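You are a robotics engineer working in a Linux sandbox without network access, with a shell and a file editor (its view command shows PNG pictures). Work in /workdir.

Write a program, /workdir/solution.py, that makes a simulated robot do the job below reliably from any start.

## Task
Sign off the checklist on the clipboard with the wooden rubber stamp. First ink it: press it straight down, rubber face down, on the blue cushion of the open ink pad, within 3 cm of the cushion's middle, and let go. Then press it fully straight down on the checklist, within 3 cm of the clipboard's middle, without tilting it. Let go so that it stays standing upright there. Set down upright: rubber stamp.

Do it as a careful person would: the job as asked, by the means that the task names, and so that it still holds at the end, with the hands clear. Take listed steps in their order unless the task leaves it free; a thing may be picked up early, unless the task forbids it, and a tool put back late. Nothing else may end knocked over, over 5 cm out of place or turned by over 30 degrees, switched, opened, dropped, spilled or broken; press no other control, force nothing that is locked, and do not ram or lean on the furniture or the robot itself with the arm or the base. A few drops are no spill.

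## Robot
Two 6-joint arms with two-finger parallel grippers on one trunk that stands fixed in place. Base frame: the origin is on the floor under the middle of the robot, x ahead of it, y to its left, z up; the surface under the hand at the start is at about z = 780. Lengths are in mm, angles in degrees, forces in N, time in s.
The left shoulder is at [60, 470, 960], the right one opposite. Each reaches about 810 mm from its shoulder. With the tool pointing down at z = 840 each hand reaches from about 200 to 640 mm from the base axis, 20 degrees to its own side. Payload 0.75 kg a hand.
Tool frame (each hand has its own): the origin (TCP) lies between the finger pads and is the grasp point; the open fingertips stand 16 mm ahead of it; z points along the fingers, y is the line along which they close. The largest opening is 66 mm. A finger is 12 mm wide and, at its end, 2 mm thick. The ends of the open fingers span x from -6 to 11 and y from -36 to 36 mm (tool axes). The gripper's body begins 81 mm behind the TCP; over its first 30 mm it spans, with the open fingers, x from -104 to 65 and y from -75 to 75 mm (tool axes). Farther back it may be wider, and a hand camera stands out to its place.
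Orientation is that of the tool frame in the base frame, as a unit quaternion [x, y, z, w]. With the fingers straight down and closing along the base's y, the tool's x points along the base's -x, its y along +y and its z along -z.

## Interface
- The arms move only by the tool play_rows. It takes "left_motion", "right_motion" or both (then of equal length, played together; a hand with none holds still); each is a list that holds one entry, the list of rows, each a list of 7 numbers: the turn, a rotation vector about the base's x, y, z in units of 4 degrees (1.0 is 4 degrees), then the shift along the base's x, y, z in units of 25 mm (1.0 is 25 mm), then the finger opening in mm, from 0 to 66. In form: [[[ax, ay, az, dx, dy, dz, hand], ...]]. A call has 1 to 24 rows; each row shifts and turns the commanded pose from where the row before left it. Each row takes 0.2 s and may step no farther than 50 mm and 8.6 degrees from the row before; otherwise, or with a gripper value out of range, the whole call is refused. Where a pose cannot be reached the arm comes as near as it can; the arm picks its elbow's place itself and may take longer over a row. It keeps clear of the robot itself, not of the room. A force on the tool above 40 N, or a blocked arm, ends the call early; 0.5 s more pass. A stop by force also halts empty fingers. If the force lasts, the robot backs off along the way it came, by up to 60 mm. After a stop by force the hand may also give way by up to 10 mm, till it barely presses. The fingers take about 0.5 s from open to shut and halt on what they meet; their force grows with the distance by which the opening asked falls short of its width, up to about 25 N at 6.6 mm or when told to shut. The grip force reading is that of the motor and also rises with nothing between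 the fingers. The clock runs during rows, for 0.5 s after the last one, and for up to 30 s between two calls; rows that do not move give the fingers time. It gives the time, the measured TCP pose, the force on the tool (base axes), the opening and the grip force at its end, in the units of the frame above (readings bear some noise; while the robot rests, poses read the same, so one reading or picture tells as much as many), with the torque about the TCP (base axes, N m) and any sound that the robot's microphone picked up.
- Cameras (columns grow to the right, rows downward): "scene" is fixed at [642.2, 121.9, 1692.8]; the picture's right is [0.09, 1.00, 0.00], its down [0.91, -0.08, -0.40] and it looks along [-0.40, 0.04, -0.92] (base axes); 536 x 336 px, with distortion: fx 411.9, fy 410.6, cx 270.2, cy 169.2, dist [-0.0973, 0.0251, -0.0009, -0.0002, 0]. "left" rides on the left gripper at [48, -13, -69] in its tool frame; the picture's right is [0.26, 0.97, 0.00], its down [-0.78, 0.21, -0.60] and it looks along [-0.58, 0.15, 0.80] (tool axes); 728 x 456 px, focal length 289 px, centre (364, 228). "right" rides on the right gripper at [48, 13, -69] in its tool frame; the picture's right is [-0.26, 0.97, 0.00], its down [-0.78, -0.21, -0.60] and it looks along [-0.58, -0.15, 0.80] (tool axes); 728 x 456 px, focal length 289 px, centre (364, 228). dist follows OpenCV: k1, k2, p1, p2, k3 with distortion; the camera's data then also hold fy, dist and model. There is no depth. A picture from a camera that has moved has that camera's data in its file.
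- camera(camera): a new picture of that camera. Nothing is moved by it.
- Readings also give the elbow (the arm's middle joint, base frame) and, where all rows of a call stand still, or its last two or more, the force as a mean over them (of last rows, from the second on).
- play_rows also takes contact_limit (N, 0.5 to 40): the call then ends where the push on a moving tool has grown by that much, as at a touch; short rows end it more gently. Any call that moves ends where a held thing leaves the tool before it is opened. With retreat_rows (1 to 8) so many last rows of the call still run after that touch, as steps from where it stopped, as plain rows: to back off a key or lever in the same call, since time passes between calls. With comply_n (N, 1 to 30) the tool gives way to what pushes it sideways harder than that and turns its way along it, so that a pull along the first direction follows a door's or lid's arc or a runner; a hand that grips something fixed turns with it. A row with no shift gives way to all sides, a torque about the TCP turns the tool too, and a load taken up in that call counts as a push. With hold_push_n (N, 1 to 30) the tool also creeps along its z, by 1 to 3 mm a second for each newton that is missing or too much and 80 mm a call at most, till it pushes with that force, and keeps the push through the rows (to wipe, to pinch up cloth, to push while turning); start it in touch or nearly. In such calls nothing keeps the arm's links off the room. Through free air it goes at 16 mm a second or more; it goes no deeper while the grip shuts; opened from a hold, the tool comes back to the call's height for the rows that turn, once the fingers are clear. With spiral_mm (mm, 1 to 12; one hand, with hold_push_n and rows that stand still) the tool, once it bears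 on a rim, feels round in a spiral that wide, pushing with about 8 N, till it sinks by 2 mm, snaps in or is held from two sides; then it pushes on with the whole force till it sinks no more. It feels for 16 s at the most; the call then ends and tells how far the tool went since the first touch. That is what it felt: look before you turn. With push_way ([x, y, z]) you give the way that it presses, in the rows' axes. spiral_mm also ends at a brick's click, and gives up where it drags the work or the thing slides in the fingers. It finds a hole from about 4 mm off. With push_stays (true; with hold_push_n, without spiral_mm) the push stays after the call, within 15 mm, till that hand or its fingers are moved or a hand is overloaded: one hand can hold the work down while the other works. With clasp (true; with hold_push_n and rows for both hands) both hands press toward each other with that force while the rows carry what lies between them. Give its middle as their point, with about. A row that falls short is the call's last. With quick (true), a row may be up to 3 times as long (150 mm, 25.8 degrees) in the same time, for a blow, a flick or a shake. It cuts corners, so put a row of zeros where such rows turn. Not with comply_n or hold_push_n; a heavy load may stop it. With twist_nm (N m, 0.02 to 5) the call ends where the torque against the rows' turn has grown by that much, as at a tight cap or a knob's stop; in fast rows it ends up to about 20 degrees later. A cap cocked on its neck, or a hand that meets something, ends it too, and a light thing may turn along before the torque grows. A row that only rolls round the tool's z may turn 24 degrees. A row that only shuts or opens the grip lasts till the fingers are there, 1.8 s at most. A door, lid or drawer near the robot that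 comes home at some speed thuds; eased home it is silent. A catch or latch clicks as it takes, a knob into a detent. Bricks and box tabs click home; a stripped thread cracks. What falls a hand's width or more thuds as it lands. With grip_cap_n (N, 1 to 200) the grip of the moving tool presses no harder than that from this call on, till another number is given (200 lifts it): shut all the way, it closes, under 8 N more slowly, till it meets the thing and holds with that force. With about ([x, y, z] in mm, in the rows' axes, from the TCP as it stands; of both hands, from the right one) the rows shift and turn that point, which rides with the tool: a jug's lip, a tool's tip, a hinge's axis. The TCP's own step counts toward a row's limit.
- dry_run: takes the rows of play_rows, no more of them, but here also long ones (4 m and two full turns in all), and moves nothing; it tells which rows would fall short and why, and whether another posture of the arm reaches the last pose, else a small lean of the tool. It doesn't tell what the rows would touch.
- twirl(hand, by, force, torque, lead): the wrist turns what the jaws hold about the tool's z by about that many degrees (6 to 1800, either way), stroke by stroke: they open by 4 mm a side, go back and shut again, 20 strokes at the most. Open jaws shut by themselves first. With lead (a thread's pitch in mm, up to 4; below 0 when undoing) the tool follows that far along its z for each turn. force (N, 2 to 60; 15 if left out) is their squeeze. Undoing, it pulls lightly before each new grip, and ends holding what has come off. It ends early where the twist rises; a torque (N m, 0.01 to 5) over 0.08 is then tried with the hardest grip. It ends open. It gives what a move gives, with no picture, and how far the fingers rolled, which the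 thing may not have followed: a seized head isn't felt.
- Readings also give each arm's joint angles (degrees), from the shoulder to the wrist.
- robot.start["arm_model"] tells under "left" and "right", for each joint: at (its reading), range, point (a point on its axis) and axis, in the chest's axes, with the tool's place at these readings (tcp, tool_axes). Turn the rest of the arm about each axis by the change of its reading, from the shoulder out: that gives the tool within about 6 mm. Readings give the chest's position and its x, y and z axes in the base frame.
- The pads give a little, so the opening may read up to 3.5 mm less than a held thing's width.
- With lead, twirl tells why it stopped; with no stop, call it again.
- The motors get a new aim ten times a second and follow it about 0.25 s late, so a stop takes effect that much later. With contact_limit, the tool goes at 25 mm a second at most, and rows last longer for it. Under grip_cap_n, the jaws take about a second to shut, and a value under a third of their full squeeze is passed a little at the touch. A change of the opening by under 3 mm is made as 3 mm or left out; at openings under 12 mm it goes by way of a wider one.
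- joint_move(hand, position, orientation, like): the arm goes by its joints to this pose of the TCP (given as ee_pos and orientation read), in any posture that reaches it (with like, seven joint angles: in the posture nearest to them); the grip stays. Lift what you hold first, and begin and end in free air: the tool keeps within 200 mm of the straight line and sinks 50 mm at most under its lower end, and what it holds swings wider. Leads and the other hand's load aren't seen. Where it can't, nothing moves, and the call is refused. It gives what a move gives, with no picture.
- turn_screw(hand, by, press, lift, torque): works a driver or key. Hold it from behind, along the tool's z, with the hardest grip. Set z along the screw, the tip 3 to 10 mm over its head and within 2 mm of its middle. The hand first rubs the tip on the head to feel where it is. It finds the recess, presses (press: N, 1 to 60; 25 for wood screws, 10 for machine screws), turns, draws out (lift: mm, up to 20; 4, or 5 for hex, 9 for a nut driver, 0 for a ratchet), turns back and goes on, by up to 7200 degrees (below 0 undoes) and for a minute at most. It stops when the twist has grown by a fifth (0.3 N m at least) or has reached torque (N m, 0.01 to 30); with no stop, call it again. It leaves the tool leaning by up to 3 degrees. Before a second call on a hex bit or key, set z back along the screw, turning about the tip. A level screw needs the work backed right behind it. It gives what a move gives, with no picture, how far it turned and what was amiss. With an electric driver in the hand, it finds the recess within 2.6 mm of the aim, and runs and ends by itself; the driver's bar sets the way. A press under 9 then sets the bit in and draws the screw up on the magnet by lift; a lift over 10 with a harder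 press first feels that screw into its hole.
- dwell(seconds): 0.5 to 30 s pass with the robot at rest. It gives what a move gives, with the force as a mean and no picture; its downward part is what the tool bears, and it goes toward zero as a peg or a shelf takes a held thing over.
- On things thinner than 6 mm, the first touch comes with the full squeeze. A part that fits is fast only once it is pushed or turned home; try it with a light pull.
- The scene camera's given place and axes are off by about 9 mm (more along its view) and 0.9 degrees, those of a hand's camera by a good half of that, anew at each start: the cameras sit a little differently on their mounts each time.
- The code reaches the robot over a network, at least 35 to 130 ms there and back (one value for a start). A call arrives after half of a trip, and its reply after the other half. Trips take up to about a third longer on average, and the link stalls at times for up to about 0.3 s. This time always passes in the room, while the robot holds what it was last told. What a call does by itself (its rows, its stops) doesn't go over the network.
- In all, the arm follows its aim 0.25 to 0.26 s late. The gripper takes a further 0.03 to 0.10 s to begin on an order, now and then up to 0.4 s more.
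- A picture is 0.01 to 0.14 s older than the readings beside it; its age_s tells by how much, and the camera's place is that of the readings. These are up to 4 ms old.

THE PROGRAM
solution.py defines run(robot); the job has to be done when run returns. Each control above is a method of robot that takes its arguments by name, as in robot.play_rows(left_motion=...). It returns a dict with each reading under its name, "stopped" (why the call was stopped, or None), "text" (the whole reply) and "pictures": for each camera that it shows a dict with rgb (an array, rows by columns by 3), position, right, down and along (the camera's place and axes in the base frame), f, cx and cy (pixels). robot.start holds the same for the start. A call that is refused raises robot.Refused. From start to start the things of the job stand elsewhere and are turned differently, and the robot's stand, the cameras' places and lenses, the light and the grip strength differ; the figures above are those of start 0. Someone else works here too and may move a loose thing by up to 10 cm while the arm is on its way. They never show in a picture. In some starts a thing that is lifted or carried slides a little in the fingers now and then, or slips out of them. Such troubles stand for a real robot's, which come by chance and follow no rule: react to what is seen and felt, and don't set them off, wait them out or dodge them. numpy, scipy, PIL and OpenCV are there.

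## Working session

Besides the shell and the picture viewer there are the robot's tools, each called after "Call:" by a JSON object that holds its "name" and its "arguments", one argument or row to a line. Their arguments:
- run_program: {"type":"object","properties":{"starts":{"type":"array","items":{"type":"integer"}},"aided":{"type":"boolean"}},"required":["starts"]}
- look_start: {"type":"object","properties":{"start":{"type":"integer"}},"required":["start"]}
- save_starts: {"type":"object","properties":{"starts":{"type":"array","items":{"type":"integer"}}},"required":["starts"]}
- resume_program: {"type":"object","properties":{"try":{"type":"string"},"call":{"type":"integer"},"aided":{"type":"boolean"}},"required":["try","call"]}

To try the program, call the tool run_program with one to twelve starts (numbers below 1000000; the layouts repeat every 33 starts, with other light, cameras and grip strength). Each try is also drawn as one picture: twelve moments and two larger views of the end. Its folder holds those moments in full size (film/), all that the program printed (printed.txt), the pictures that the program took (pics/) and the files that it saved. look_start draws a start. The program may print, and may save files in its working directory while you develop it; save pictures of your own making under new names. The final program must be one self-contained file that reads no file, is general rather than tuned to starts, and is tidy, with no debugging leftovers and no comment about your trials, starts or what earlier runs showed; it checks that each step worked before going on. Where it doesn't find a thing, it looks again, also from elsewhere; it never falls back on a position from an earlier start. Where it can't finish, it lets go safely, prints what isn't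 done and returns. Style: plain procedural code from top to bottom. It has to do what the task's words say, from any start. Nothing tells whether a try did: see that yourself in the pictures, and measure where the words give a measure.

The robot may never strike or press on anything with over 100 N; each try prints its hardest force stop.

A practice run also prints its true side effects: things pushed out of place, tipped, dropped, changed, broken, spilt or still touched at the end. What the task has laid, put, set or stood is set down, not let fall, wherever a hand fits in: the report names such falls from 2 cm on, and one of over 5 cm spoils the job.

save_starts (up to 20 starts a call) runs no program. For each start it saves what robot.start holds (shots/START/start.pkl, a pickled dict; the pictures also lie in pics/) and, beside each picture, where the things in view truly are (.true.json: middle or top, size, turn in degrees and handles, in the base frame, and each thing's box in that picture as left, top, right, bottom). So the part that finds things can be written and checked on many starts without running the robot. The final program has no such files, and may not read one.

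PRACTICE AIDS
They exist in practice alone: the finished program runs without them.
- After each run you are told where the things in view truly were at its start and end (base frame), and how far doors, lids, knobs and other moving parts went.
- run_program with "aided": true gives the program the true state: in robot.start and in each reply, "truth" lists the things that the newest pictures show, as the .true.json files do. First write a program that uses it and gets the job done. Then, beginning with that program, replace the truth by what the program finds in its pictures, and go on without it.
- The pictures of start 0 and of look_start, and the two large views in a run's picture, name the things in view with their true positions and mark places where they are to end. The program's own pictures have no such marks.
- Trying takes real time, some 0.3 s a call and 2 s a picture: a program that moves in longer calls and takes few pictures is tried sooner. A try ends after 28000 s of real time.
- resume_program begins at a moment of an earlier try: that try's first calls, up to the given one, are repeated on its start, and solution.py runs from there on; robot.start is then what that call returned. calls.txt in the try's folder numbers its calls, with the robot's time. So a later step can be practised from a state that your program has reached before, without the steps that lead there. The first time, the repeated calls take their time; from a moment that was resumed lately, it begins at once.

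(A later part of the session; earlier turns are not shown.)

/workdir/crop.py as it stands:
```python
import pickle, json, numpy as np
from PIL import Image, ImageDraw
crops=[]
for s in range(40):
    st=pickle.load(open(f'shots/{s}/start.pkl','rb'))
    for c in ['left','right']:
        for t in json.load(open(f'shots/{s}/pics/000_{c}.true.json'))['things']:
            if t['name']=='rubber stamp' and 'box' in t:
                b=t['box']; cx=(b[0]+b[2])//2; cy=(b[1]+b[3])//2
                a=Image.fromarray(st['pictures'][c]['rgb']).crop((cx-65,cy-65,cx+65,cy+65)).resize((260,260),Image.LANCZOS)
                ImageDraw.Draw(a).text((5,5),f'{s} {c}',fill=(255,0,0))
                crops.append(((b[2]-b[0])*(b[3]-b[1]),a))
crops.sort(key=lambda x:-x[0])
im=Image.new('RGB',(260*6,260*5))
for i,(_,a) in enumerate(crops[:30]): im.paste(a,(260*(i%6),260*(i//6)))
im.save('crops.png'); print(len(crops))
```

View /workdir/sheet1.png

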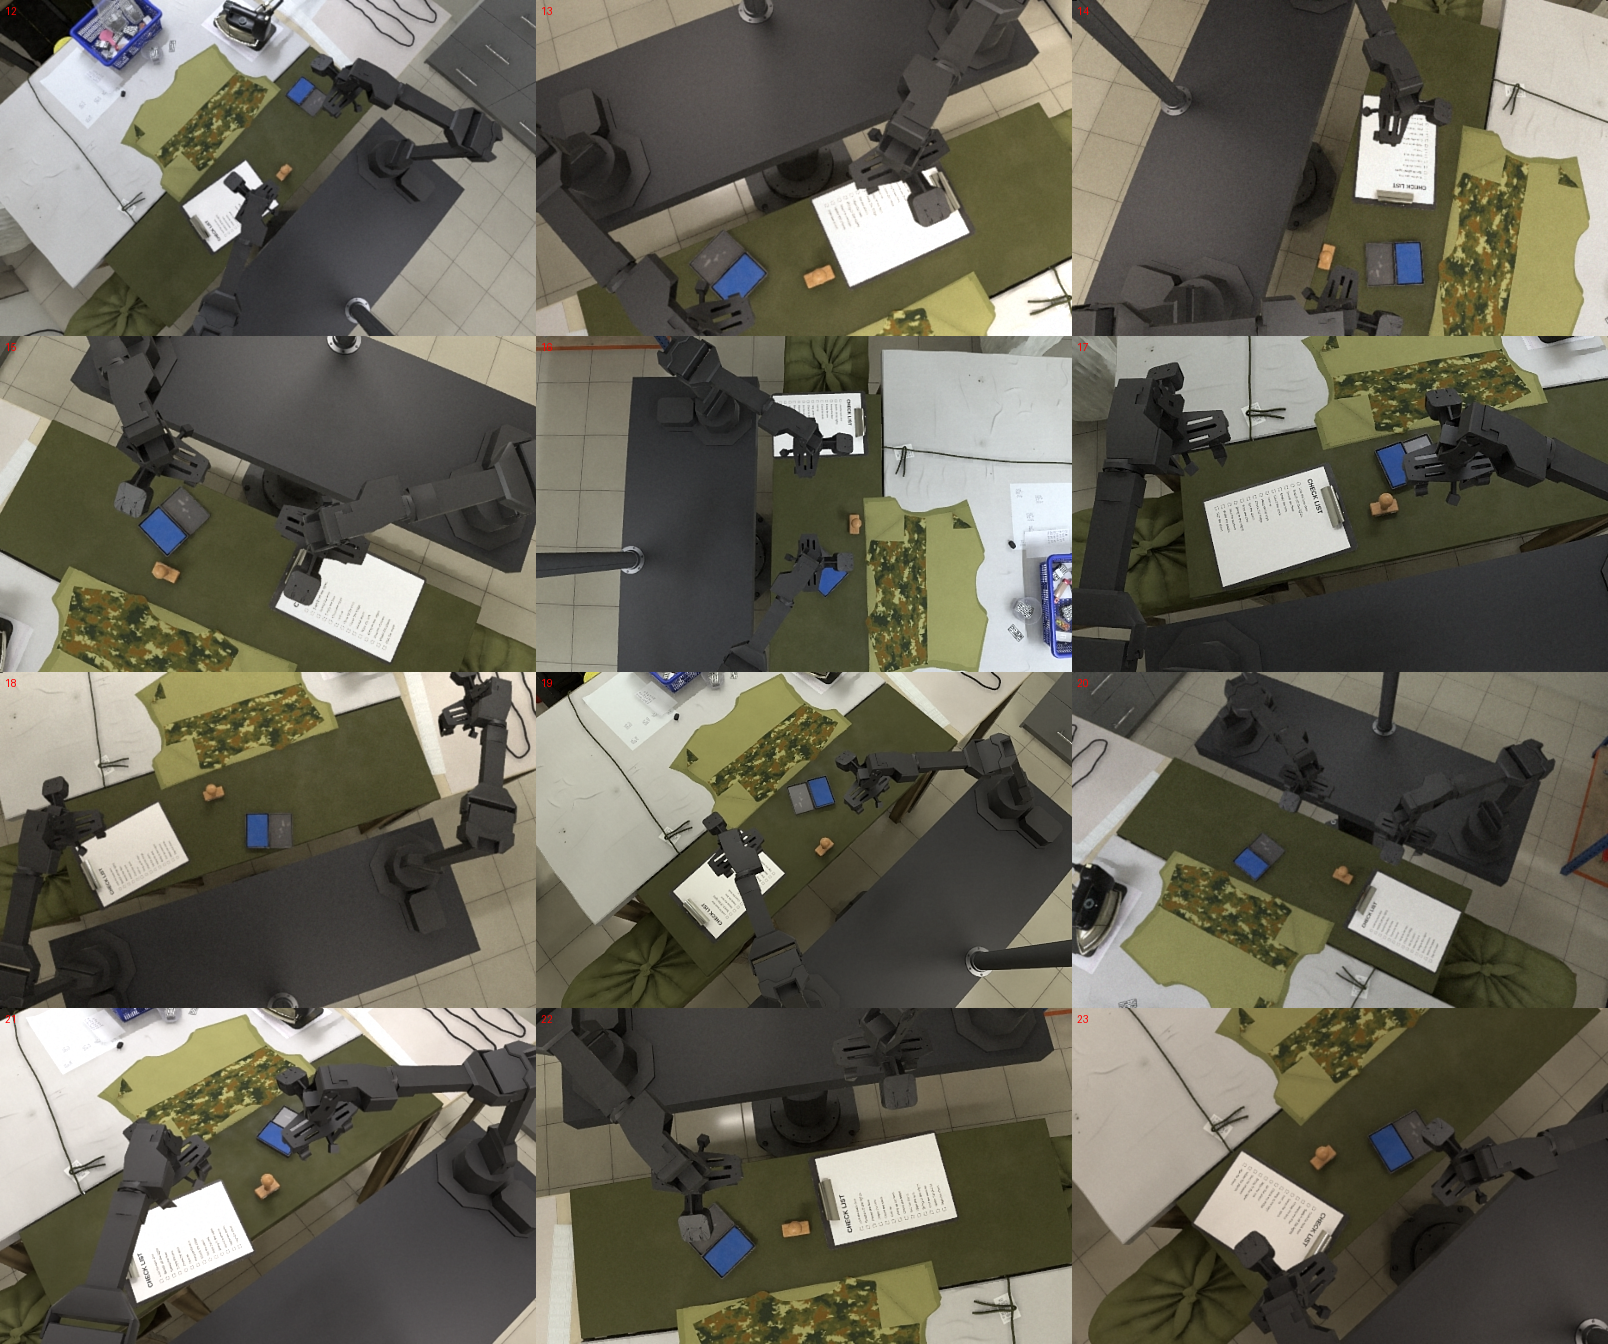

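```bash
cd /workdir; sed -i "s/if t\['name'\]=='rubber stamp':/if t['name']=='rubber stamp' and 'box' in t:/" crop.py; python3 crop.py
```

```text
57
```

View /workdir/crops.png

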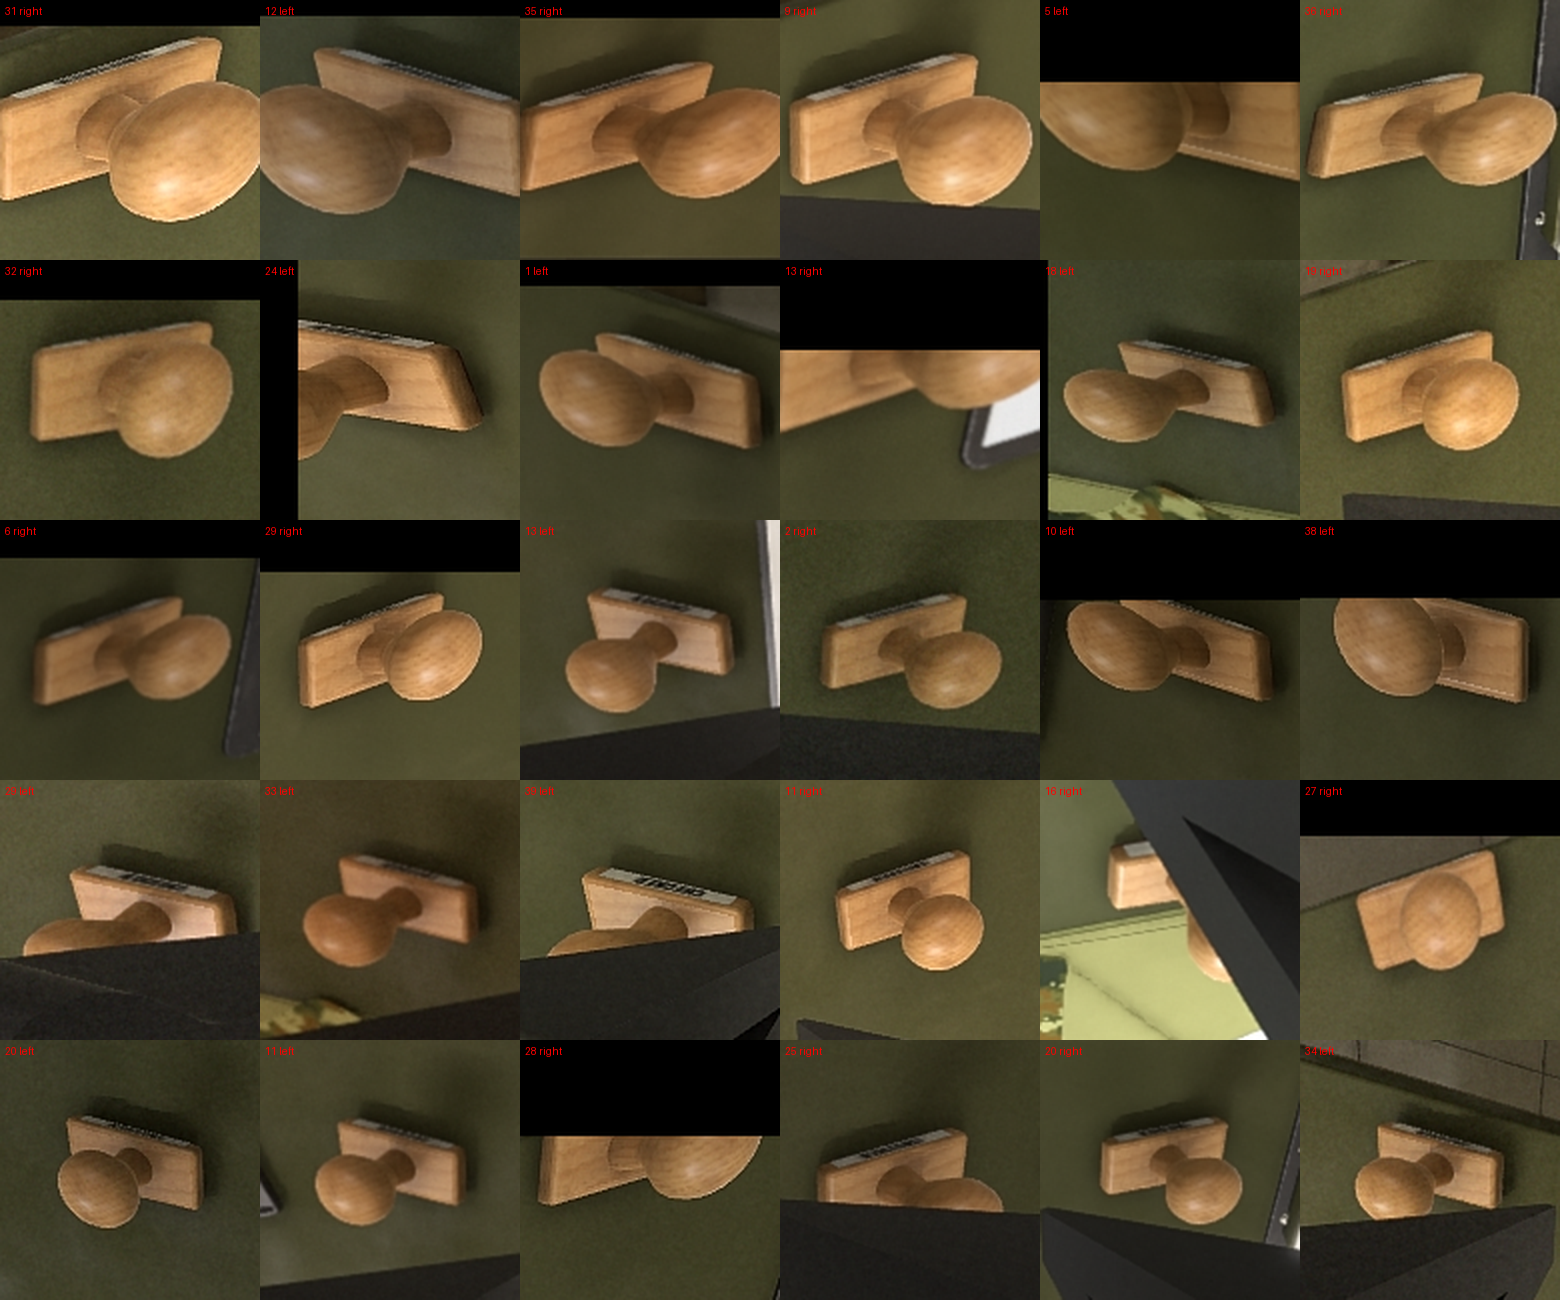

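```bash
cd /workdir; cat > reach.py <<'E'
import json, numpy as np
L=np.array([60,470]);R=np.array([60,-470])
for s in range(33):
    T={}
    for c in ['left','right','scene']:
        for t in json.load(open(f'shots/{s}/pics/000_{c}.true.json'))['things']:
            T[t['name']+('_top' if 'top' in t else '')]=t
    P=[np.array(T['rubber stamp']['centre'][:2]),np.array(T['ink pad_top']['top'][:2]),np.array(T['clipboard']['centre'][:2])]
    l=[int(np.linalg.norm(p-L)) for p in P]; r=[int(np.linalg.norm(p-R)) for p in P]
    print(s,'L',l,'R',r,'leg1',min(max(l[:2]),max(r[:2])),'leg2',min(max(l[1:]),max(r[1:])))
E
python3 reach.py
cat > solution.py <<'E'
import numpy as np, pickle
from scipy.spatial.transform import Rotation as Rot
def run(robot):
    log=[]
    def show(tag,r,h='left'):
        print(tag,r['clock'],r[h+'_ee_pos'],r[h+'_orientation'],'F',r[h+'_force'],'op',r[h+'_opening'],r[h+'_finger_force'],r['stopped'],list(r.get('pictures',{})))
        log.append((tag,dict(r)))
        return r
    r=show('start',robot.start)
    print(r['truth'])
    z=[0,0,0,0,0,0,66]
    r=show('still',robot.play_rows(left_motion=[[z]]))
    print(r['text'])
    r=show('still',robot.play_rows(left_motion=[[z]]))
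    for i in range(3): r=show('x+25',robot.play_rows(left_motion=[[[0,0,0,1,0,0,66]]]))
    for i in range(3): r=show('x-25',robot.play_rows(left_motion=[[[0,0,0,-1,0,0,66]]]))
    for i in range(3): r=show('z-25',robot.play_rows(left_motion=[[[0,0,0,0,0,-1,66]]]))
    for i in range(3): r=show('z+25',robot.play_rows(left_motion=[[[0,0,0,0,0,1,66]]]))
    for i in range(5): r=show('y-2',robot.play_rows(left_motion=[[[0,0,0,0,-.08,0,66]]]))
    for i in range(5): r=show('y+2',robot.play_rows(left_motion=[[[0,0,0,0,.08,0,66]]]))
    r=show('dwell',robot.dwell(seconds=1))
    r=show('cam',robot.camera(camera='left'))
    print(r['text'])
    print(robot.dry_run(left_motion=[[[0,0,0,8,-12,-6,66]]]))
    pickle.dump(log,open('log.pkl','wb'))
E
```

```text
0 L [594, 650, 332] R [697, 517, 869] leg1 650 leg2 650
1 L [647, 948, 506] R [475, 507, 765] leg1 507 leg2 765
2 L [761, 891, 480] R [530, 314, 727] leg1 530 leg2 727
3 L [705, 983, 528] R [525, 398, 705] leg1 525 leg2 705
4 L [709, 700, 489] R [606, 433, 722] leg1 606 leg2 700
5 L [628, 863, 438] R [457, 283, 740] leg1 457 leg2 740
6 L [701, 854, 494] R [512, 338, 671] leg1 512 leg2 671
7 L [702, 745, 446] R [411, 516, 773] leg1 516 leg2 745
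8 L [622, 674, 379] R [639, 516, 978] leg1 639 leg2 674
9 L [404, 600, 358] R [685, 594, 965] leg1 600 leg2 600
10 L [520, 617, 385] R [703, 618, 991] leg1 617 leg2 617
11 L [600, 734, 375] R [553, 410, 818] leg1 553 leg2 734
12 L [709, 1048, 532] R [373, 426, 602] leg1 426 leg2 602
13 L [699, 814, 499] R [535, 389, 659] leg1 535 leg2 659
14 L [797, 849, 556] R [300, 498, 618] leg1 498 leg2 618
15 L [776, 773, 382] R [547, 446, 793] leg1 547 leg2 773
16 L [557, 629, 323] R [738, 552, 983] leg1 629 leg2 629
17 L [509, 612, 347] R [596, 607, 826] leg1 607 leg2 612
18 L [613, 610, 337] R [622, 455, 838] leg1 613 leg2 610
19 L [508, 706, 454] R [629, 622, 962] leg1 629 leg2 706
20 L [475, 766, 380] R [669, 509, 896] leg1 669 leg2 766
21 L [575, 733, 397] R [541, 526, 775] leg1 541 leg2 733
22 L [715, 863, 512] R [587, 523, 712] leg1 587 leg2 712
23 L [554, 575, 450] R [797, 628, 950] leg1 575 leg2 575
24 L [564, 672, 424] R [654, 461, 987] leg1 654 leg2 672
25 L [806, 942, 577] R [529, 384, 671] leg1 529 leg2 671
26 L [747, 782, 416] R [542, 430, 723] leg1 542 leg2 723
27 L [626, 651, 438] R [430, 547, 763] leg1 547 leg2 651
28 L [355, 639, 406] R [711, 558, 972] leg1 639 leg2 639
29 L [722, 849, 421] R [502, 389, 753] leg1 502 leg2 753
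30 L [616, 904, 458] R [436, 372, 760] leg1 436 leg2 760
31 L [415, 578, 368] R [654, 631, 954] leg1 578 leg2 578
32 L [514, 715, 420] R [559, 559, 873] leg1 559 leg2 715
```

Call:
{"name": "run_program", "arguments": {
  "starts": [0],
  "aided": true
}}

```text
start 0: the program crashed; ended at 21 s after 26 calls; force stops 0; side effects: none; picture: runs/003_start0/film.png
truly, at the start (base frame, mm): rubber stamp middle [501.0, 71.0, 819.0], turned -90.0 degrees; ink pad top [403.0, -83.0, 794.0], turned 157.0 degrees; clipboard middle [367.0, 343.0, 789.0], turned 3.0 degrees; ink pad middle [389.0, -116.0, 788.0], turned 157.0 degrees
truly, at the end (base frame, mm): rubber stamp middle [501.0, 71.0, 819.0], turned -90.0 degrees; ink pad top [403.0, -83.0, 794.0], turned 157.0 degrees; clipboard middle [367.0, 343.0, 789.0], turned 3.0 degrees; ink pad middle [389.0, -116.0, 788.0], turned 157.0 degrees
2] F [16.2, -10.7, 5.5] op 66.0 0.0 None []
x-25 5.7 [374.0, 234.8, 1027.6] [0.001, 1.0, 0.01, -0.01] F [14.8, -10.4, 6.7] op 66.0 0.1 None []
x-25 6.5 [349.5, 234.8, 1028.9] [0.001, 1.0, 0.01, -0.009] F [13.2, -10.5, 5.4] op 66.0 0.1 None []
z-25 7.3 [347.1, 235.4, 1007.2] [0.001, 1.0, 0.007, -0.007] F [10.1, -8.2, 5.3] op 66.0 0.0 None []
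z-25 8.1 [346.5, 235.5, 988.1] [0.001, 1.0, 0.003, -0.002] F [5.4, -3.1, 5.8] op 66.0 0.1 None []
z-25 8.9 [346.3, 235.3, 965.8] [0.001, 1.0, 0.0, 0.002] F [2.8, -1.3, 6.6] op 66.0 0.0 None []
z+25 9.7 [344.0, 236.8, 976.8] [0.001, 1.0, 0.01, -0.01] F [-3.9, 4.9, -8.5] op 66.0 0.0 None []
z+25 10.5 [344.7, 236.1, 997.8] [0.001, 1.0, 0.013, -0.013] F [-1.4, 1.4, -8.3] op 66.0 0.1 None []
z+25 11.3 [345.7, 234.9, 1022.8] [0.001, 1.0, 0.012, -0.013] F [-0.2, 1.4, -8.8] op 66.0 0.1 None []
y-2 12.2 [346.1, 234.3, 1025.1] [0.001, 1.0, 0.011, -0.012] F [-2.6, 2.5, -8.9] op 66.0 0.0 None []
y-2 13.0 [346.0, 232.2, 1027.2] [0.001, 1.0, 0.01, -0.011] F [-3.9, 3.9, -9.4] op 66.0 0.0 None []
y-2 13.8 [345.9, 231.0, 1028.6] [0.001, 1.0, 0.009, -0.009] F [-5.7, 4.9, -8.8] op 66.0 0.0 None []
y-2 14.6 [345.8, 228.5, 1031.2] [0.001, 1.0, 0.007, -0.007] F [-7.1, 7.0, -8.5] op 66.0 0.1 None []
y-2 15.4 [344.9, 226.7, 1031.8] [0.001, 1.0, 0.007, -0.005] F [-8.1, 9.2, -7.5] op 66.0 0.1 None []
y+2 16.3 [345.0, 226.6, 1032.1] [0.001, 1.0, 0.006, -0.005] F [-0.1, 0.1, -1.8] op 66.0 0.0 None []
y+2 17.1 [345.6, 227.3, 1032.4] [0.0, 1.0, 0.006, -0.005] F [3.5, -4.8, 1.4] op 66.0 0.1 None []
y+2 17.9 [346.5, 229.0, 1032.1] [0.0, 1.0, 0.006, -0.005] F [9.3, -8.8, 5.5] op 66.0 0.1 None []
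y+2 18.7 [347.2, 231.1, 1031.0] [0.0, 1.0, 0.008, -0.007] F [9.4, -9.4, 5.7] op 66.0 0.1 None []
y+2 19.5 [347.1, 232.2, 1030.2] [0.0, 1.0, 0.009, -0.008] F [11.9, -10.9, 4.9] op 66.0 0.0 None []
dwell 21.1 [346.9, 232.9, 1029.5] [0.0, 1.0, 0.01, -0.009] F [11.4, -9.9, 5.0] op 66.0 0.1 None []
Traceback (most recent call last):
  File "solution.py", line 22, in run
    r=show('cam',robot.camera(camera='left'))
  File "solution.py", line 6, in show
    print(tag,r['clock'],r[h+'_ee_pos'],r[h+'_orientation'],'F',r[h+'_force'],'op',r[h+'_opening'],r[h+'_finger_force'],r['stopped'],list(r.get('pictures',{})))
              ~^^^^^^^^^
KeyError: 'clock'
```

```bash
cd /workdir; ls runs/003_start0 runs/003_start0/pics; head -32 runs/003_start0/printed.txt | cut -c1-300; head -5 runs/003_start0/calls.txt
```

```text
runs/003_start0:
calls.txt
film
film.png
pics
printed.txt
solution.py

runs/003_start0/pics:
000_left.json
000_left.png
000_right.json
000_right.png
000_scene.json
000_scene.png
029_left.json
029_left.png
start 0.0 [346.1, 235.2, 1034.2] [0.001, 1.0, 0.004, -0.005] F [-0.6, -0.3, 0.3] op 66.0 0.1 None ['scene', 'right', 'left']
[{'name': 'rubber stamp', 'centre': [501.0, 71.0, 819.0], 'size': [62.0, 32.0, 78.0], 'yaw': -90.0, 'tilt': 0, 'foot_top_z': [780.0, 858.0], 'handles': [[501.0, 71.0, 841.0]]}, {'name': 'ink pad', 'top': [403.0, -83.0, 794.0], 'size': [96.0, 58.0], 'yaw': 157.0}, {'name': 'clipboard', 'centre': [367
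still 0.8 [346.2, 235.4, 1034.1] [0.001, 1.0, 0.004, -0.005] F [3.9, -3.0, 4.1] op 66.0 0.0 None []
clock: 0.8
left_ee_pos: [346.2, 235.4, 1034.1]
left_orientation: [0.001, 1.0, 0.004, -0.005]
left_force: [3.9, -3.0, 4.1]
left_mean force: [3.69, -2.28, 3.09]
left_torque: [0.08, 0.23, -0.06]
left_opening: 66.0
left_finger_force: 0.0
left_joint angles: [39.4, 2.7, 0.0, 91.7, -0.1, 86.4, 39.3]
left_elbow: [116.9, 422.9, 1257.0]
right_ee_pos: [283.7, -57.6, 1038.0]
right_orientation: [0.0, 1.0, -0.006, -0.004]
right_force: [-6.5, -11.1, -7.0]
right_mean force: [-5.11, -8.82, -5.57]
right_torque: [0.42, -0.15, 0.01]
right_opening: 66.0
right_finger_force: 0.0
right_joint angles: [61.5, 23.2, 0.0, 61.8, 0.0, 95.8, 61.5]
right_elbow: [143.1, -317.8, 1212.1]
left joints allow a turn about the tool's z of: [210.0, -130.0]
chest position: [0.2, -0.0, 960.0]
chest axes: [[1.0, 0.0, 0.0], [0.0, 1.0, 0.0], [0.0, 0.0, 1.0]]
still 1.6 [346.1, 235.4, 1034.0] [0.001, 1.0, 0.005, -0.005] F [4.6, -2.8, 3.7] op 66.0 0.1 None []
x+25 2.4 [367.9, 235.6, 1034.4] [0.0, 1.0, 0.003, -0.002] F [-12.5, 8.8, -8.1] op 66.0 0.3 None []
x+25 3.2 [392.4, 235.8, 1033.7] [0.0, 1.0, 0.003, -0.002] F [-14.8, 9.3, -8.2] op 66.0 0.2 None []
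x+25 4.0 [417.2, 235.2, 1034.2] [0.0, 1.0, 0.003, -0.003] F [-15.4, 9.1, -7.8] op 66.0 0.0 None []
x-25 4.8 [399.4, 234.8, 1026.2] [0.001, 1.0, 0.01, -0.012] F [16.2, -10.7, 5.5] op 66.0 0.0 None []
x-25 5.7 [374.0, 234.8, 1027.6] [0.001, 1.0, 0.01, -0.01] F [14.8, -10.4, 6.7] op 66.0 0.1 None []
x-25 6.5 [349.5, 234.8, 1028.9] [0.001, 1.0, 0.01, -0.009] F [13.2, -10.5, 5.4] op 66.0 0.1 None []
1 0.8 s play_rows
2 1.6 s play_rows
3 2.4 s play_rows
4 3.2 s play_rows
5 4.0 s play_rows
```

```bash
cd /workdir; cat > probe_lib.py <<'E'
import numpy as np, pickle
from scipy.spatial.transform import Rotation as Rot
SH={'left':np.array([60,470.]),'right':np.array([60,-470.])}
def toolR(az,tilt,roll=0):
    return Rot.from_euler('z',az,degrees=True)*Rot.from_euler('y',180-tilt,degrees=True)*Rot.from_euler('z',roll,degrees=True)
class P:
    def __init__(s,robot):
        s.robot=robot; s.r=robot.start; s.log=[]; s.op={'left':66,'right':66}
        s.cmd={h:s.pose(h) for h in SH}
        s.truth={t['name']+('_top' if 'top' in t else ''):t for t in robot.start.get('truth',[])}
    def pose(s,h): return np.array(s.r[h+'_ee_pos']),Rot.from_quat(s.r[h+'_orientation'])
    def show(s,tag,h):
        r=s.r; p,R=s.pose(h)
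        print(tag,r['clock'],p,'cmd-p',np.round(s.cmd[h][0]-p,1),'rot',np.round((s.cmd[h][1]*R.inv()).as_rotvec(degrees=True),1),'F',r[h+'_force'],'op',r[h+'_opening'],r[h+'_finger_force'],r[h+'_joint angles'],r['stopped'] or '')
    def go(s,h,p,R=None,op=None,tag='go',step=35,**k):
        p0,R0=s.cmd[h]; R=R0 if R is None else R; p=np.array(p,float)
        if op is not None: s.op[h]=op
        w=(R*R0.inv()).as_rotvec(degrees=True)
        n=int(max(1,np.ceil(np.linalg.norm(p-p0)/step),np.ceil(np.linalg.norm(w)/7)))
        rows=[[*map(float,w/n/4),*map(float,(p-p0)/n/25),s.op[h]]]*n
        for i in range(0,n,24):
            s.r=s.robot.play_rows(**{h+'_motion':[rows[i:i+24]]},**k)
        s.cmd[h]=(p,R)
        s.show(tag,h)
        if s.r['stopped']: print(s.r['text'][:600]); s.cmd[h]=s.pose(h)
    def pic(s,c,tag=''):
        r=s.robot.camera(camera=c)
        s.log.append(dict(tag=tag,cam=c,pic=r['pictures'][c],read={k:v for k,v in s.r.items() if k not in('pictures','arm_model')},truth=r.get('truth')))
        t=[(t['centre'],t['yaw'],t['tilt']) for t in r.get('truth',[]) if t['name']=='rubber stamp']
        print('   pic',len(s.log)-1,c,tag,t)
    def save(s): pickle.dump(s.log,open('log.pkl','wb'))
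def azim(h,p): d=np.array(p[:2])-SH[h]; return np.degrees(np.arctan2(d[1],d[0]))
E
cat probe_lib.py > solution.py; cat >> solution.py <<'E'
def run(robot):
    s=P(robot); h='right'
    k=np.array(s.truth['rubber stamp']['handles'][0]); pad=np.array(s.truth['ink pad_top']['top'])
    s.go('left',[300,450,1050])
    for az,t in [(0,0),(0,55),(90,55),(45,55)]:
        R=toolR(az,t); z=R.apply([0,0,1])
        s.go(h,k-z*60+[0,0,80],R); s.go(h,k-z*60+[0,0,10],R); s.pic(h,f'{az} {t}')
        s.go(h,k-z*60+[0,0,80],R)
    s.go(h,k+[0,0,120],toolR(0,0)); s.pic(h,'open')
    s.go(h,k+[0,0,120],op=30); s.pic(h,'half')
    s.go(h,k+[0,0,120],op=0); s.pic(h,'shut')
    s.go(h,k+[0,0,120],op=66)
    s.go(h,k+[0,0,40]); s.pic(h,'40')
    s.go(h,k+[0,0,3],step=10); s.pic(h,'0')
    s.pic('scene')
    s.save()
E
```

```text
(no output)
```

Call:
{"name": "run_program", "arguments": {
  "starts": [1],
  "aided": true
}}

```text
start 1: the program ran to its end; ended at 28 s after 29 calls; force stops 0; side effects: none; picture: runs/004_start1/film.png
truly, at the start (base frame, mm): rubber stamp middle [362.0, -103.0, 819.0], turned -90.0 degrees; ink pad top [551.0, -341.0, 794.0], turned 145.0 degrees; clipboard middle [472.0, 175.0, 789.0], turned 4.0 degrees; ink pad middle [530.0, -371.0, 788.0], turned 145.0 degrees; shirt back panel middle [740.0, -91.0, 783.0], its own corners [[644.0, 198.0, 783.0], [650.0, -374.0, 782.0], [688.0, -356.0, 784.0], [761.0, 70.0, 785.0]], 57% lying open
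truly, at the end (base frame, mm): rubber stamp middle [362.0, -103.0, 819.0], turned -90.0 degrees; ink pad top [551.0, -341.0, 794.0], turned 145.0 degrees; clipboard middle [472.0, 175.0, 789.0], turned 4.0 degrees; ink pad middle [530.0, -371.0, 788.0], turned 145.0 degrees; shirt back panel middle [740.0, -91.0, 783.0], its own corners [[644.0, 198.0, 783.0], [650.0, -374.0, 782.0], [688.0, -356.0, 784.0], [761.0, 70.0, 785.0]], 57% lying open
362.0, -103.0, 819.0], -90.0, 0)]
go 11.9 [ 312.7 -106.5  941.8] cmd-p [ 0.2  3.5 13.6] rot [ 2.2  0.2 -0.4] F [2.5, -2.6, -8.7] op 66.0 0.1 [76.4, 15.2, 0.0, 111.2, -66.1, 61.3, 113.5] 
go 14.4 [ 340.2 -129.8  948.8] cmd-p [ 21.8 -22.3   6.6] rot [ 0.7 -0.5 40.6] F [7.1, 10.9, -6.4] op 66.0 0.1 [51.0, -1.6, 0.0, 132.2, -167.0, 4.9, 168.1] 
go 15.5 [ 341.1 -131.6  893.6] cmd-p [ 20.9 -20.5  -8.2] rot [-0.1  1.2 40.3] F [2.0, 3.1, 7.5] op 66.0 0.0 [51.1, 7.6, 0.0, 136.2, -174.6, 19.3, 174.8] 
   pic 2 right 90 55 [([362.0, -103.0, 819.0], -90.0, 0)]
go 16.8 [ 337.7 -131.8  941.5] cmd-p [ 24.3 -20.3  13.9] rot [ 1.7 -0.5 40.3] F [-1.1, 0.7, -12.2] op 66.0 0.3 [51.1, -1.0, 0.0, 132.9, -167.5, 5.3, 168.3] 
go 17.9 [ 338.7 -132.8  941. ] cmd-p [-11.5  -5.   14.4] rot [ 1.5 -1.2 -3.9] F [-1.3, 1.4, -8.9] op 66.0 0.0 [51.4, -1.0, 0.0, 132.8, -157.1, 5.3, 158.5] 
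go 18.9 [ 341.2 -129.5  891.1] cmd-p [-14.   -8.3  -5.7] rot [-0.3  0.2 -3.7] F [1.2, 3.9, 8.0] op 66.0 0.0 [51.5, 8.3, 0.0, 136.0, -173.3, 19.7, 175.2] 
   pic 3 right 45 55 [([362.0, -103.0, 819.0], -90.0, 0)]
go 20.2 [ 336.9 -134.7  938. ] cmd-p [-9.7 -3.1 17.4] rot [ 1.5 -0.8 -4. ] F [-3.3, 0.3, -10.3] op 66.0 0.0 [51.5, -1.0, 0.0, 133.7, -159.2, 6.4, 160.4] 
go 21.1 [ 338.2 -134.7  939.5] cmd-p [23.8 31.7 21.5] rot [-22.2  49.2 -44.4] F [-2.7, 1.4, -8.2] op 66.0 0.0 [51.5, -1.1, 0.0, 132.9, -149.3, 4.9, 151.6] 
   pic 4 right open [([362.0, -103.0, 819.0], -90.0, 0)]
go 22.3 [ 338.4 -134.5  940. ] cmd-p [23.6 31.5 21. ] rot [-22.3  49.2 -44.2] F [-0.8, 2.0, -6.2] op 30.0 0.2 [51.5, -1.2, 0.0, 132.8, -147.6, 4.9, 150.3] 
   pic 5 right half [([362.0, -103.0, 819.0], -90.0, 0)]
go 23.4 [ 338.6 -134.4  940.6] cmd-p [23.4 31.4 20.4] rot [-22.3  49.3 -44. ] F [-1.8, 1.9, -7.8] op 0.0 19.7 [51.5, -1.2, 0.0, 132.8, -146.4, 4.9, 149.2] 
   pic 6 right shut [([362.0, -103.0, 819.0], -90.0, 0)]
go 24.8 [ 338.4 -134.   941.1] cmd-p [23.6 31.  19.9] rot [-22.4  49.2 -43.9] F [-0.7, 0.9, -4.5] op 66.0 0.1 [51.6, -1.2, 0.0, 132.7, -145.6, 4.9, 148.6] 
go 26.1 [ 340.2 -131.6  881.1] cmd-p [21.8 28.6 -0.1] rot [-23.2  51.2 -43.4] F [2.1, 2.7, 7.2] op 66.0 0.0 [51.8, 9.7, 0.0, 136.5, -171.3, 21.0, 174.8] 
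   pic 7 right 40 [([362.0, -103.0, 819.0], -90.0, 0)]
go 27.7 [ 339.  -130.6  842.6] cmd-p [23.  27.6  1.4] rot [-22.4  51.1 -43.7] F [1.0, 0.5, 8.9] op 66.0 0.1 [52.4, 17.2, 0.0, 136.7, -171.6, 28.3, 175.4] 
   pic 8 right 0 [([362.0, -103.0, 819.0], -90.0, 0)]
   pic 9 scene  [([362.0, -103.0, 819.0], -90.0, 0)]
```

```bash
cd /workdir; head -14 runs/004_start1/printed.txt | cut -c1-220; ls runs/004_start1 runs/004_start1/pics | tr '\n' ' '; cat > mont.py <<'E'
import sys,pickle
from PIL import Image, ImageDraw
log=pickle.load(open(sys.argv[1]+'/log.pkl','rb')); idx=[int(a) for a in sys.argv[2:]]
c=2; im=Image.new('RGB',(728*c,456*((len(idx)+c-1)//c)))
for j,i in enumerate(idx):
    a=Image.fromarray(log[i]['pic']['rgb']); ImageDraw.Draw(a).text((5,5),f"{i} {log[i]['tag']}",fill=(255,0,0)); im.paste(a,(728*(j%c),456*(j//c)))
im.save('m.png')
E
python3 mont.py runs/004_start1 0 1 4 6 7 8
```

```text
go 2.8 [ 302.8  448.7 1054.6] cmd-p [-2.8  1.3 -4.6] rot [ 1.  -0.1  0.1] F [11.1, -1.8, 5.0] op 66.0 0.1 [4.6, -21.4, 0.0, 112.7, 0.5, 89.3, 4.4] 
go 5.2 [ 362.7 -105.6  981.5] cmd-p [-0.7  2.6 -0.5] rot [ 0.2  0.3 -0.3] F [-13.9, -15.7, -6.7] op 66.0 0.0 [50.5, 23.7, 0.0, 72.0, -0.4, 84.3, 50.2] 
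go 6.2 [ 362.6 -104.4  918.7] cmd-p [-0.6  1.4 -7.7] rot [-0.1  0.6 -0.3] F [2.7, 2.4, 6.3] op 66.0 0.1 [50.6, 26.1, 0.0, 80.4, -0.4, 73.1, 50.4] 
   pic 0 right 0 0 [([362.0, -103.0, 819.0], -90.0, 0)]
go 7.5 [ 359.6 -105.6  959.7] cmd-p [ 2.4  2.6 21.3] rot [ 1.9 -1.  -0.3] F [0.4, -1.3, -8.7] op 66.0 0.1 [50.8, 25.4, 0.0, 73.4, -0.4, 83.4, 50.4] 
go 9.7 [ 315.6 -101.9  959.9] cmd-p [-2.7 -1.1 -4.5] rot [-0.3  0.2 -0.3] F [2.5, 4.4, 4.8] op 66.0 0.1 [76.0, 13.4, 0.0, 109.8, -65.3, 61.1, 112.5] 
go 10.7 [ 315.1 -104.4  893.7] cmd-p [-2.2  1.4 -8.3] rot [-0.2  0.8 -0.1] F [-1.1, 4.3, 5.4] op 66.0 0.0 [76.2, 21.2, 0.0, 113.9, -72.4, 57.4, 125.7] 
   pic 1 right 0 55 [([362.0, -103.0, 819.0], -90.0, 0)]
go 11.9 [ 312.7 -106.5  941.8] cmd-p [ 0.2  3.5 13.6] rot [ 2.2  0.2 -0.4] F [2.5, -2.6, -8.7] op 66.0 0.1 [76.4, 15.2, 0.0, 111.2, -66.1, 61.3, 113.5] 
go 14.4 [ 340.2 -129.8  948.8] cmd-p [ 21.8 -22.3   6.6] rot [ 0.7 -0.5 40.6] F [7.1, 10.9, -6.4] op 66.0 0.1 [51.0, -1.6, 0.0, 132.2, -167.0, 4.9, 168.1] 
go 15.5 [ 341.1 -131.6  893.6] cmd-p [ 20.9 -20.5  -8.2] rot [-0.1  1.2 40.3] F [2.0, 3.1, 7.5] op 66.0 0.0 [51.1, 7.6, 0.0, 136.2, -174.6, 19.3, 174.8] 
   pic 2 right 90 55 [([362.0, -103.0, 819.0], -90.0, 0)]
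go 16.8 [ 337.7 -131.8  941.5] cmd-p [ 24.3 -20.3  13.9] rot [ 1.7 -0.5 40.3] F [-1.1, 0.7, -12.2] op 66.0 0.3 [51.1, -1.0, 0.0, 132.9, -167.5, 5.3, 168.3] 
go 17.9 [ 338.7 -132.8  941. ] cmd-p [-11.5  -5.   14.4] rot [ 1.5 -1.2 -3.9] F [-1.3, 1.4, -8.9] op 66.0 0.0 [51.4, -1.0, 0.0, 132.8, -157.1, 5.3, 158.5] 
runs/004_start1: calls.txt film film.png log.pkl pics printed.txt solution.py  runs/004_start1/pics: 000_left.json 000_left.png 000_right.json 000_right.png 000_scene.json 000_scene.png 005_right.json 005_right.png 010_right.json 010_right.png 014_right.json 014_right.png 019_right.json 019_right.png 022_right.json 022_right.png 025_right.json 025_right.png 027_right.json 027_right.png 030_right.json 030_right.png 033_right.json 033_right.png 034_scene.json 034_scene.png 
```

View /workdir/m.png

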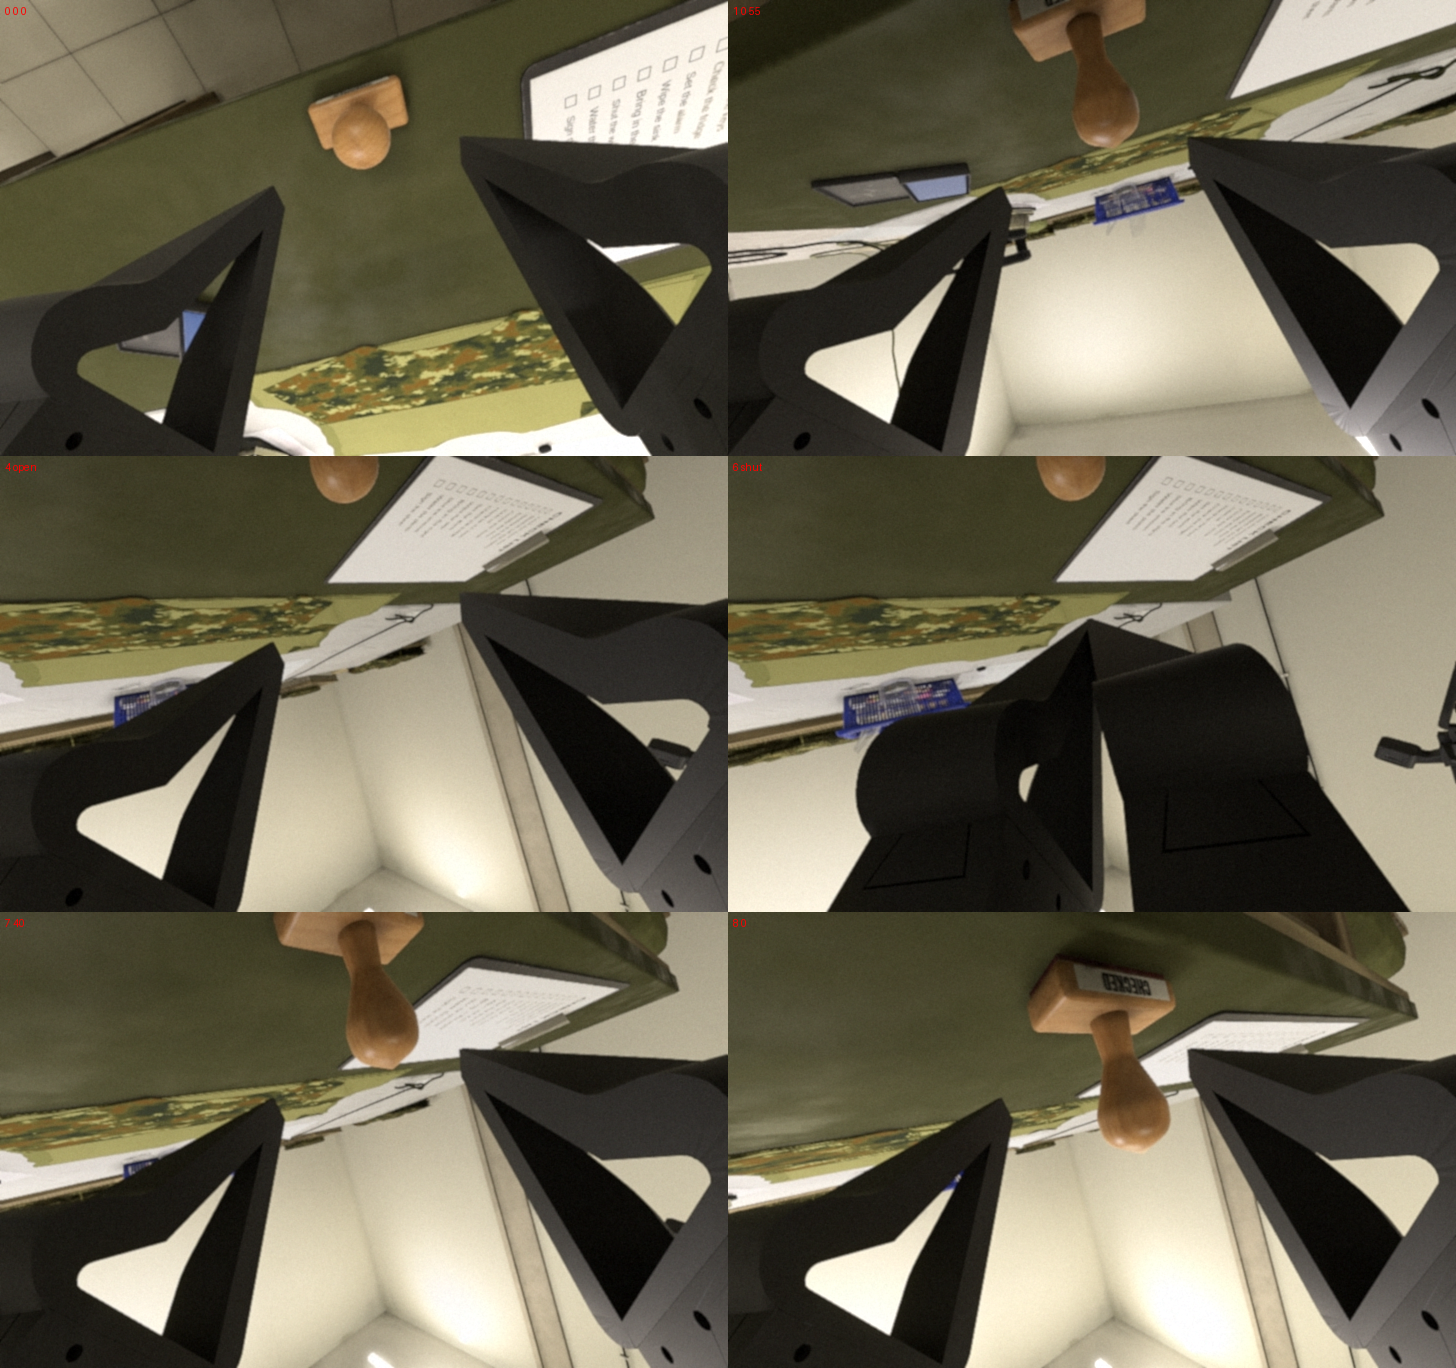

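```bash
cd /workdir; cat > data.py <<'E'
import pickle, json, numpy as np, cv2
def load(s):
    st=pickle.load(open(f'shots/{s}/start.pkl','rb')); T={}; B={}
    for c in ['left','right','scene']:
        for t in json.load(open(f'shots/{s}/pics/000_{c}.true.json'))['things']:
            n=t['name']+('_top' if 'top' in t else ''); T[n]=t
            if 'box' in t: B[c,n]=t['box']
    return st,T,B
def proj(p,X):
    Y=(np.atleast_2d(X)-p['position'])@np.array([p['right'],p['down'],p['along']]).T
    K=np.array([[p['f'],0,p['cx']],[0,p.get('fy',p['f']),p['cy']],[0,0,1]])
    return cv2.projectPoints(Y,np.zeros(3),np.zeros(3),K,np.array(p.get('dist',np.zeros(5))))[0][:,0]
E
cat > col.py <<'E'
from data import *
for s in range(0,40):
    st,T,B=load(s); out=f'{s:2d}'
    for c in ['scene','left','right']:
        p=st['pictures'][c]; im=p['rgb'].astype(float)
        g=np.array([[x,y,780] for x in range(300,560,10) for y in range(-500,500,10)],float)
        g=g[(g-p['position'])@p['along']>50]
        uv=proj(p,g).round().astype(int); ok=(uv[:,0]>=0)&(uv[:,0]<im.shape[1])&(uv[:,1]>=0)&(uv[:,1]<im.shape[0])
        v=im[uv[ok,1],uv[ok,0]]; v=v[(v[:,1]>1.15*v[:,2])&(v[:,1]<150)]
        tb=np.median(v,0); out+=f' | {c[0]} T{tb.astype(int)}'
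        if (c,'rubber stamp') in B:
            b=B[c,'rubber stamp']; v=im[b[1]:b[3],b[0]:b[2]].reshape(-1,3)+3
            q=np.log(v[:,0]/v[:,1])-np.log(tb[0]/tb[1]); w=v[q>.15]
            if len(w)>20: out+=f' W{np.median(w,0).astype(int)} {np.percentile(q[q>.15],20):.2f}'
        if c=='scene' and (c,'ink pad') in B:
            b=B[c,'ink pad']; v=im[b[1]:b[3],b[0]:b[2]].reshape(-1,3); w=v[v[:,2]>1.5*v[:,0]]
            if len(w): out+=f' B{np.median(w,0).astype(int)}'
        if c=='scene':
            b=B[c,'clipboard']; v=im[b[1]:b[3],b[0]:b[2]].reshape(-1,3); out+=f' P{np.percentile(v,85,axis=0).astype(int)}'
    if s%2: print(out.replace('[ ','[').replace('  ',' '))
E
python3 col.py
```

```text
 1 | s T[73 72 44] W[158 121 78] 0.21 B[58 87 146] P[236 233 222] | l T[60 58 37] W[125 92 59] 0.24 | r T[74 72 43]
 3 | s T[67 61 34] W[166 116 69] 0.20 B[52 75 120] P[247 228 202] | l T[57 54 30] W[121 87 54] 0.20 | r T[68 64 38] W[126 90 55] 0.24
 5 | s T[67 67 43] W[148 114 77] 0.20 B[52 82 144] P[223 222 216] | l T[51 51 29] W[134 100 57] 0.26 | r T[65 68 43] W[153 119 74] 0.26
 7 | s T[81 79 48] W[165 125 79] 0.20 B[63 95 156] P[245 251 244] | l T[64 59 35] W[63 42 21] 0.28 | r T[73 68 40] W[169 120 74] 0.24
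 9 | s T[67 65 42] W[143 104 70] 0.22 B[47 72 127] P[223 215 209] | l T[65 63 42] | r T[97 93 60] W[195 143 89] 0.24
11 | s T[80 79 48] W[165 125 80] 0.22 B[65 96 162] P[236 240 234] | l T[68 65 41] W[143 104 67] 0.21 | r T[90 85 52] W[186 133 83] 0.24
13 | s T[91 88 54] W[205 154 99] 0.20 B[63 94 159] P[255 255 254] | l T[60 58 34] W[141 104 68] 0.19 | r T[77 75 48] W[170 127 79] 0.24
15 | s T[76 76 47] W[164 128 84] 0.20 B[58 91 155] P[240 240 234] | l T[75 71 45] W[127 92 60] 0.19 | r T[80 81 51] W[163 128 86] 0.21
17 | s T[64 65 43] W[136 107 72] 0.22 B[48 77 134] P[212 212 206] | l T[62 65 45] | r T[57 58 39] W[117 88 59] 0.26
19 | s T[68 68 42] W[141 110 71] 0.20 B[52 80 131] P[221 220 203] | l T[64 62 37] | r T[95 91 53] W[204 149 88] 0.24
21 | s T[86 84 56] W[179 139 97] 0.19 B[71 101 171] P[255 255 255] | l T[82 80 52] W[182 141 92] 0.21 | r T[69 66 40] W[146 107 67] 0.24
23 | s T[59 55 33] W[137 99 62] 0.20 B[40 60 101] P[219 206 191] | l T[51 49 30] W[74 56 36] 0.20 | r T[84 83 55] W[146 115 76] 0.19
25 | s T[75 72 45] W[178 133 86] 0.20 B[58 86 149] P[250 243 237] | l T[75 74 45] | r T[63 61 38] W[115 83 54] 0.25
27 | s T[89 88 57] W[182 141 93] 0.20 B[69 106 181] P[255 255 255] | l T[65 62 38] | r T[87 84 55] W[193 141 91] 0.25
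29 | s T[68 68 44] W[138 108 71] 0.21 B[54 82 146] P[228 226 223] | l T[78 75 47] W[125 90 58] 0.20 | r T[84 80 50] W[177 129 80] 0.25
31 | s T[63 64 40] W[128 100 67] 0.22 B[45 71 125] P[218 218 211] | l T[61 59 38] | r T[107 105 68] W[208 155 97] 0.26
33 | s T[58 55 31] W[115 83 52] 0.20 B[45 66 107] P[198 187 168] | l T[64 56 32] W[129 87 52] 0.19 | r T[67 61 34] W[141 103 66] 0.18
35 | s T[83 76 47] W[188 139 90] 0.19 B[66 93 154] P[255 249 234] | l T[81 82 52] W[181 144 103] 0.17 | r T[80 73 44] W[160 111 67] 0.24
37 | s T[70 67 40] W[154 113 73] 0.21 B[57 83 140] P[254 243 231] | l T[63 62 38] | r T[65 65 41] W[136 103 69] 0.24
39 | s T[80 80 50] W[193 151 97] 0.21 B[70 108 181] P[243 244 239] | l T[61 61 34] W[140 105 66] 0.21 | r T[68 68 40] W[156 116 72] 0.26
```

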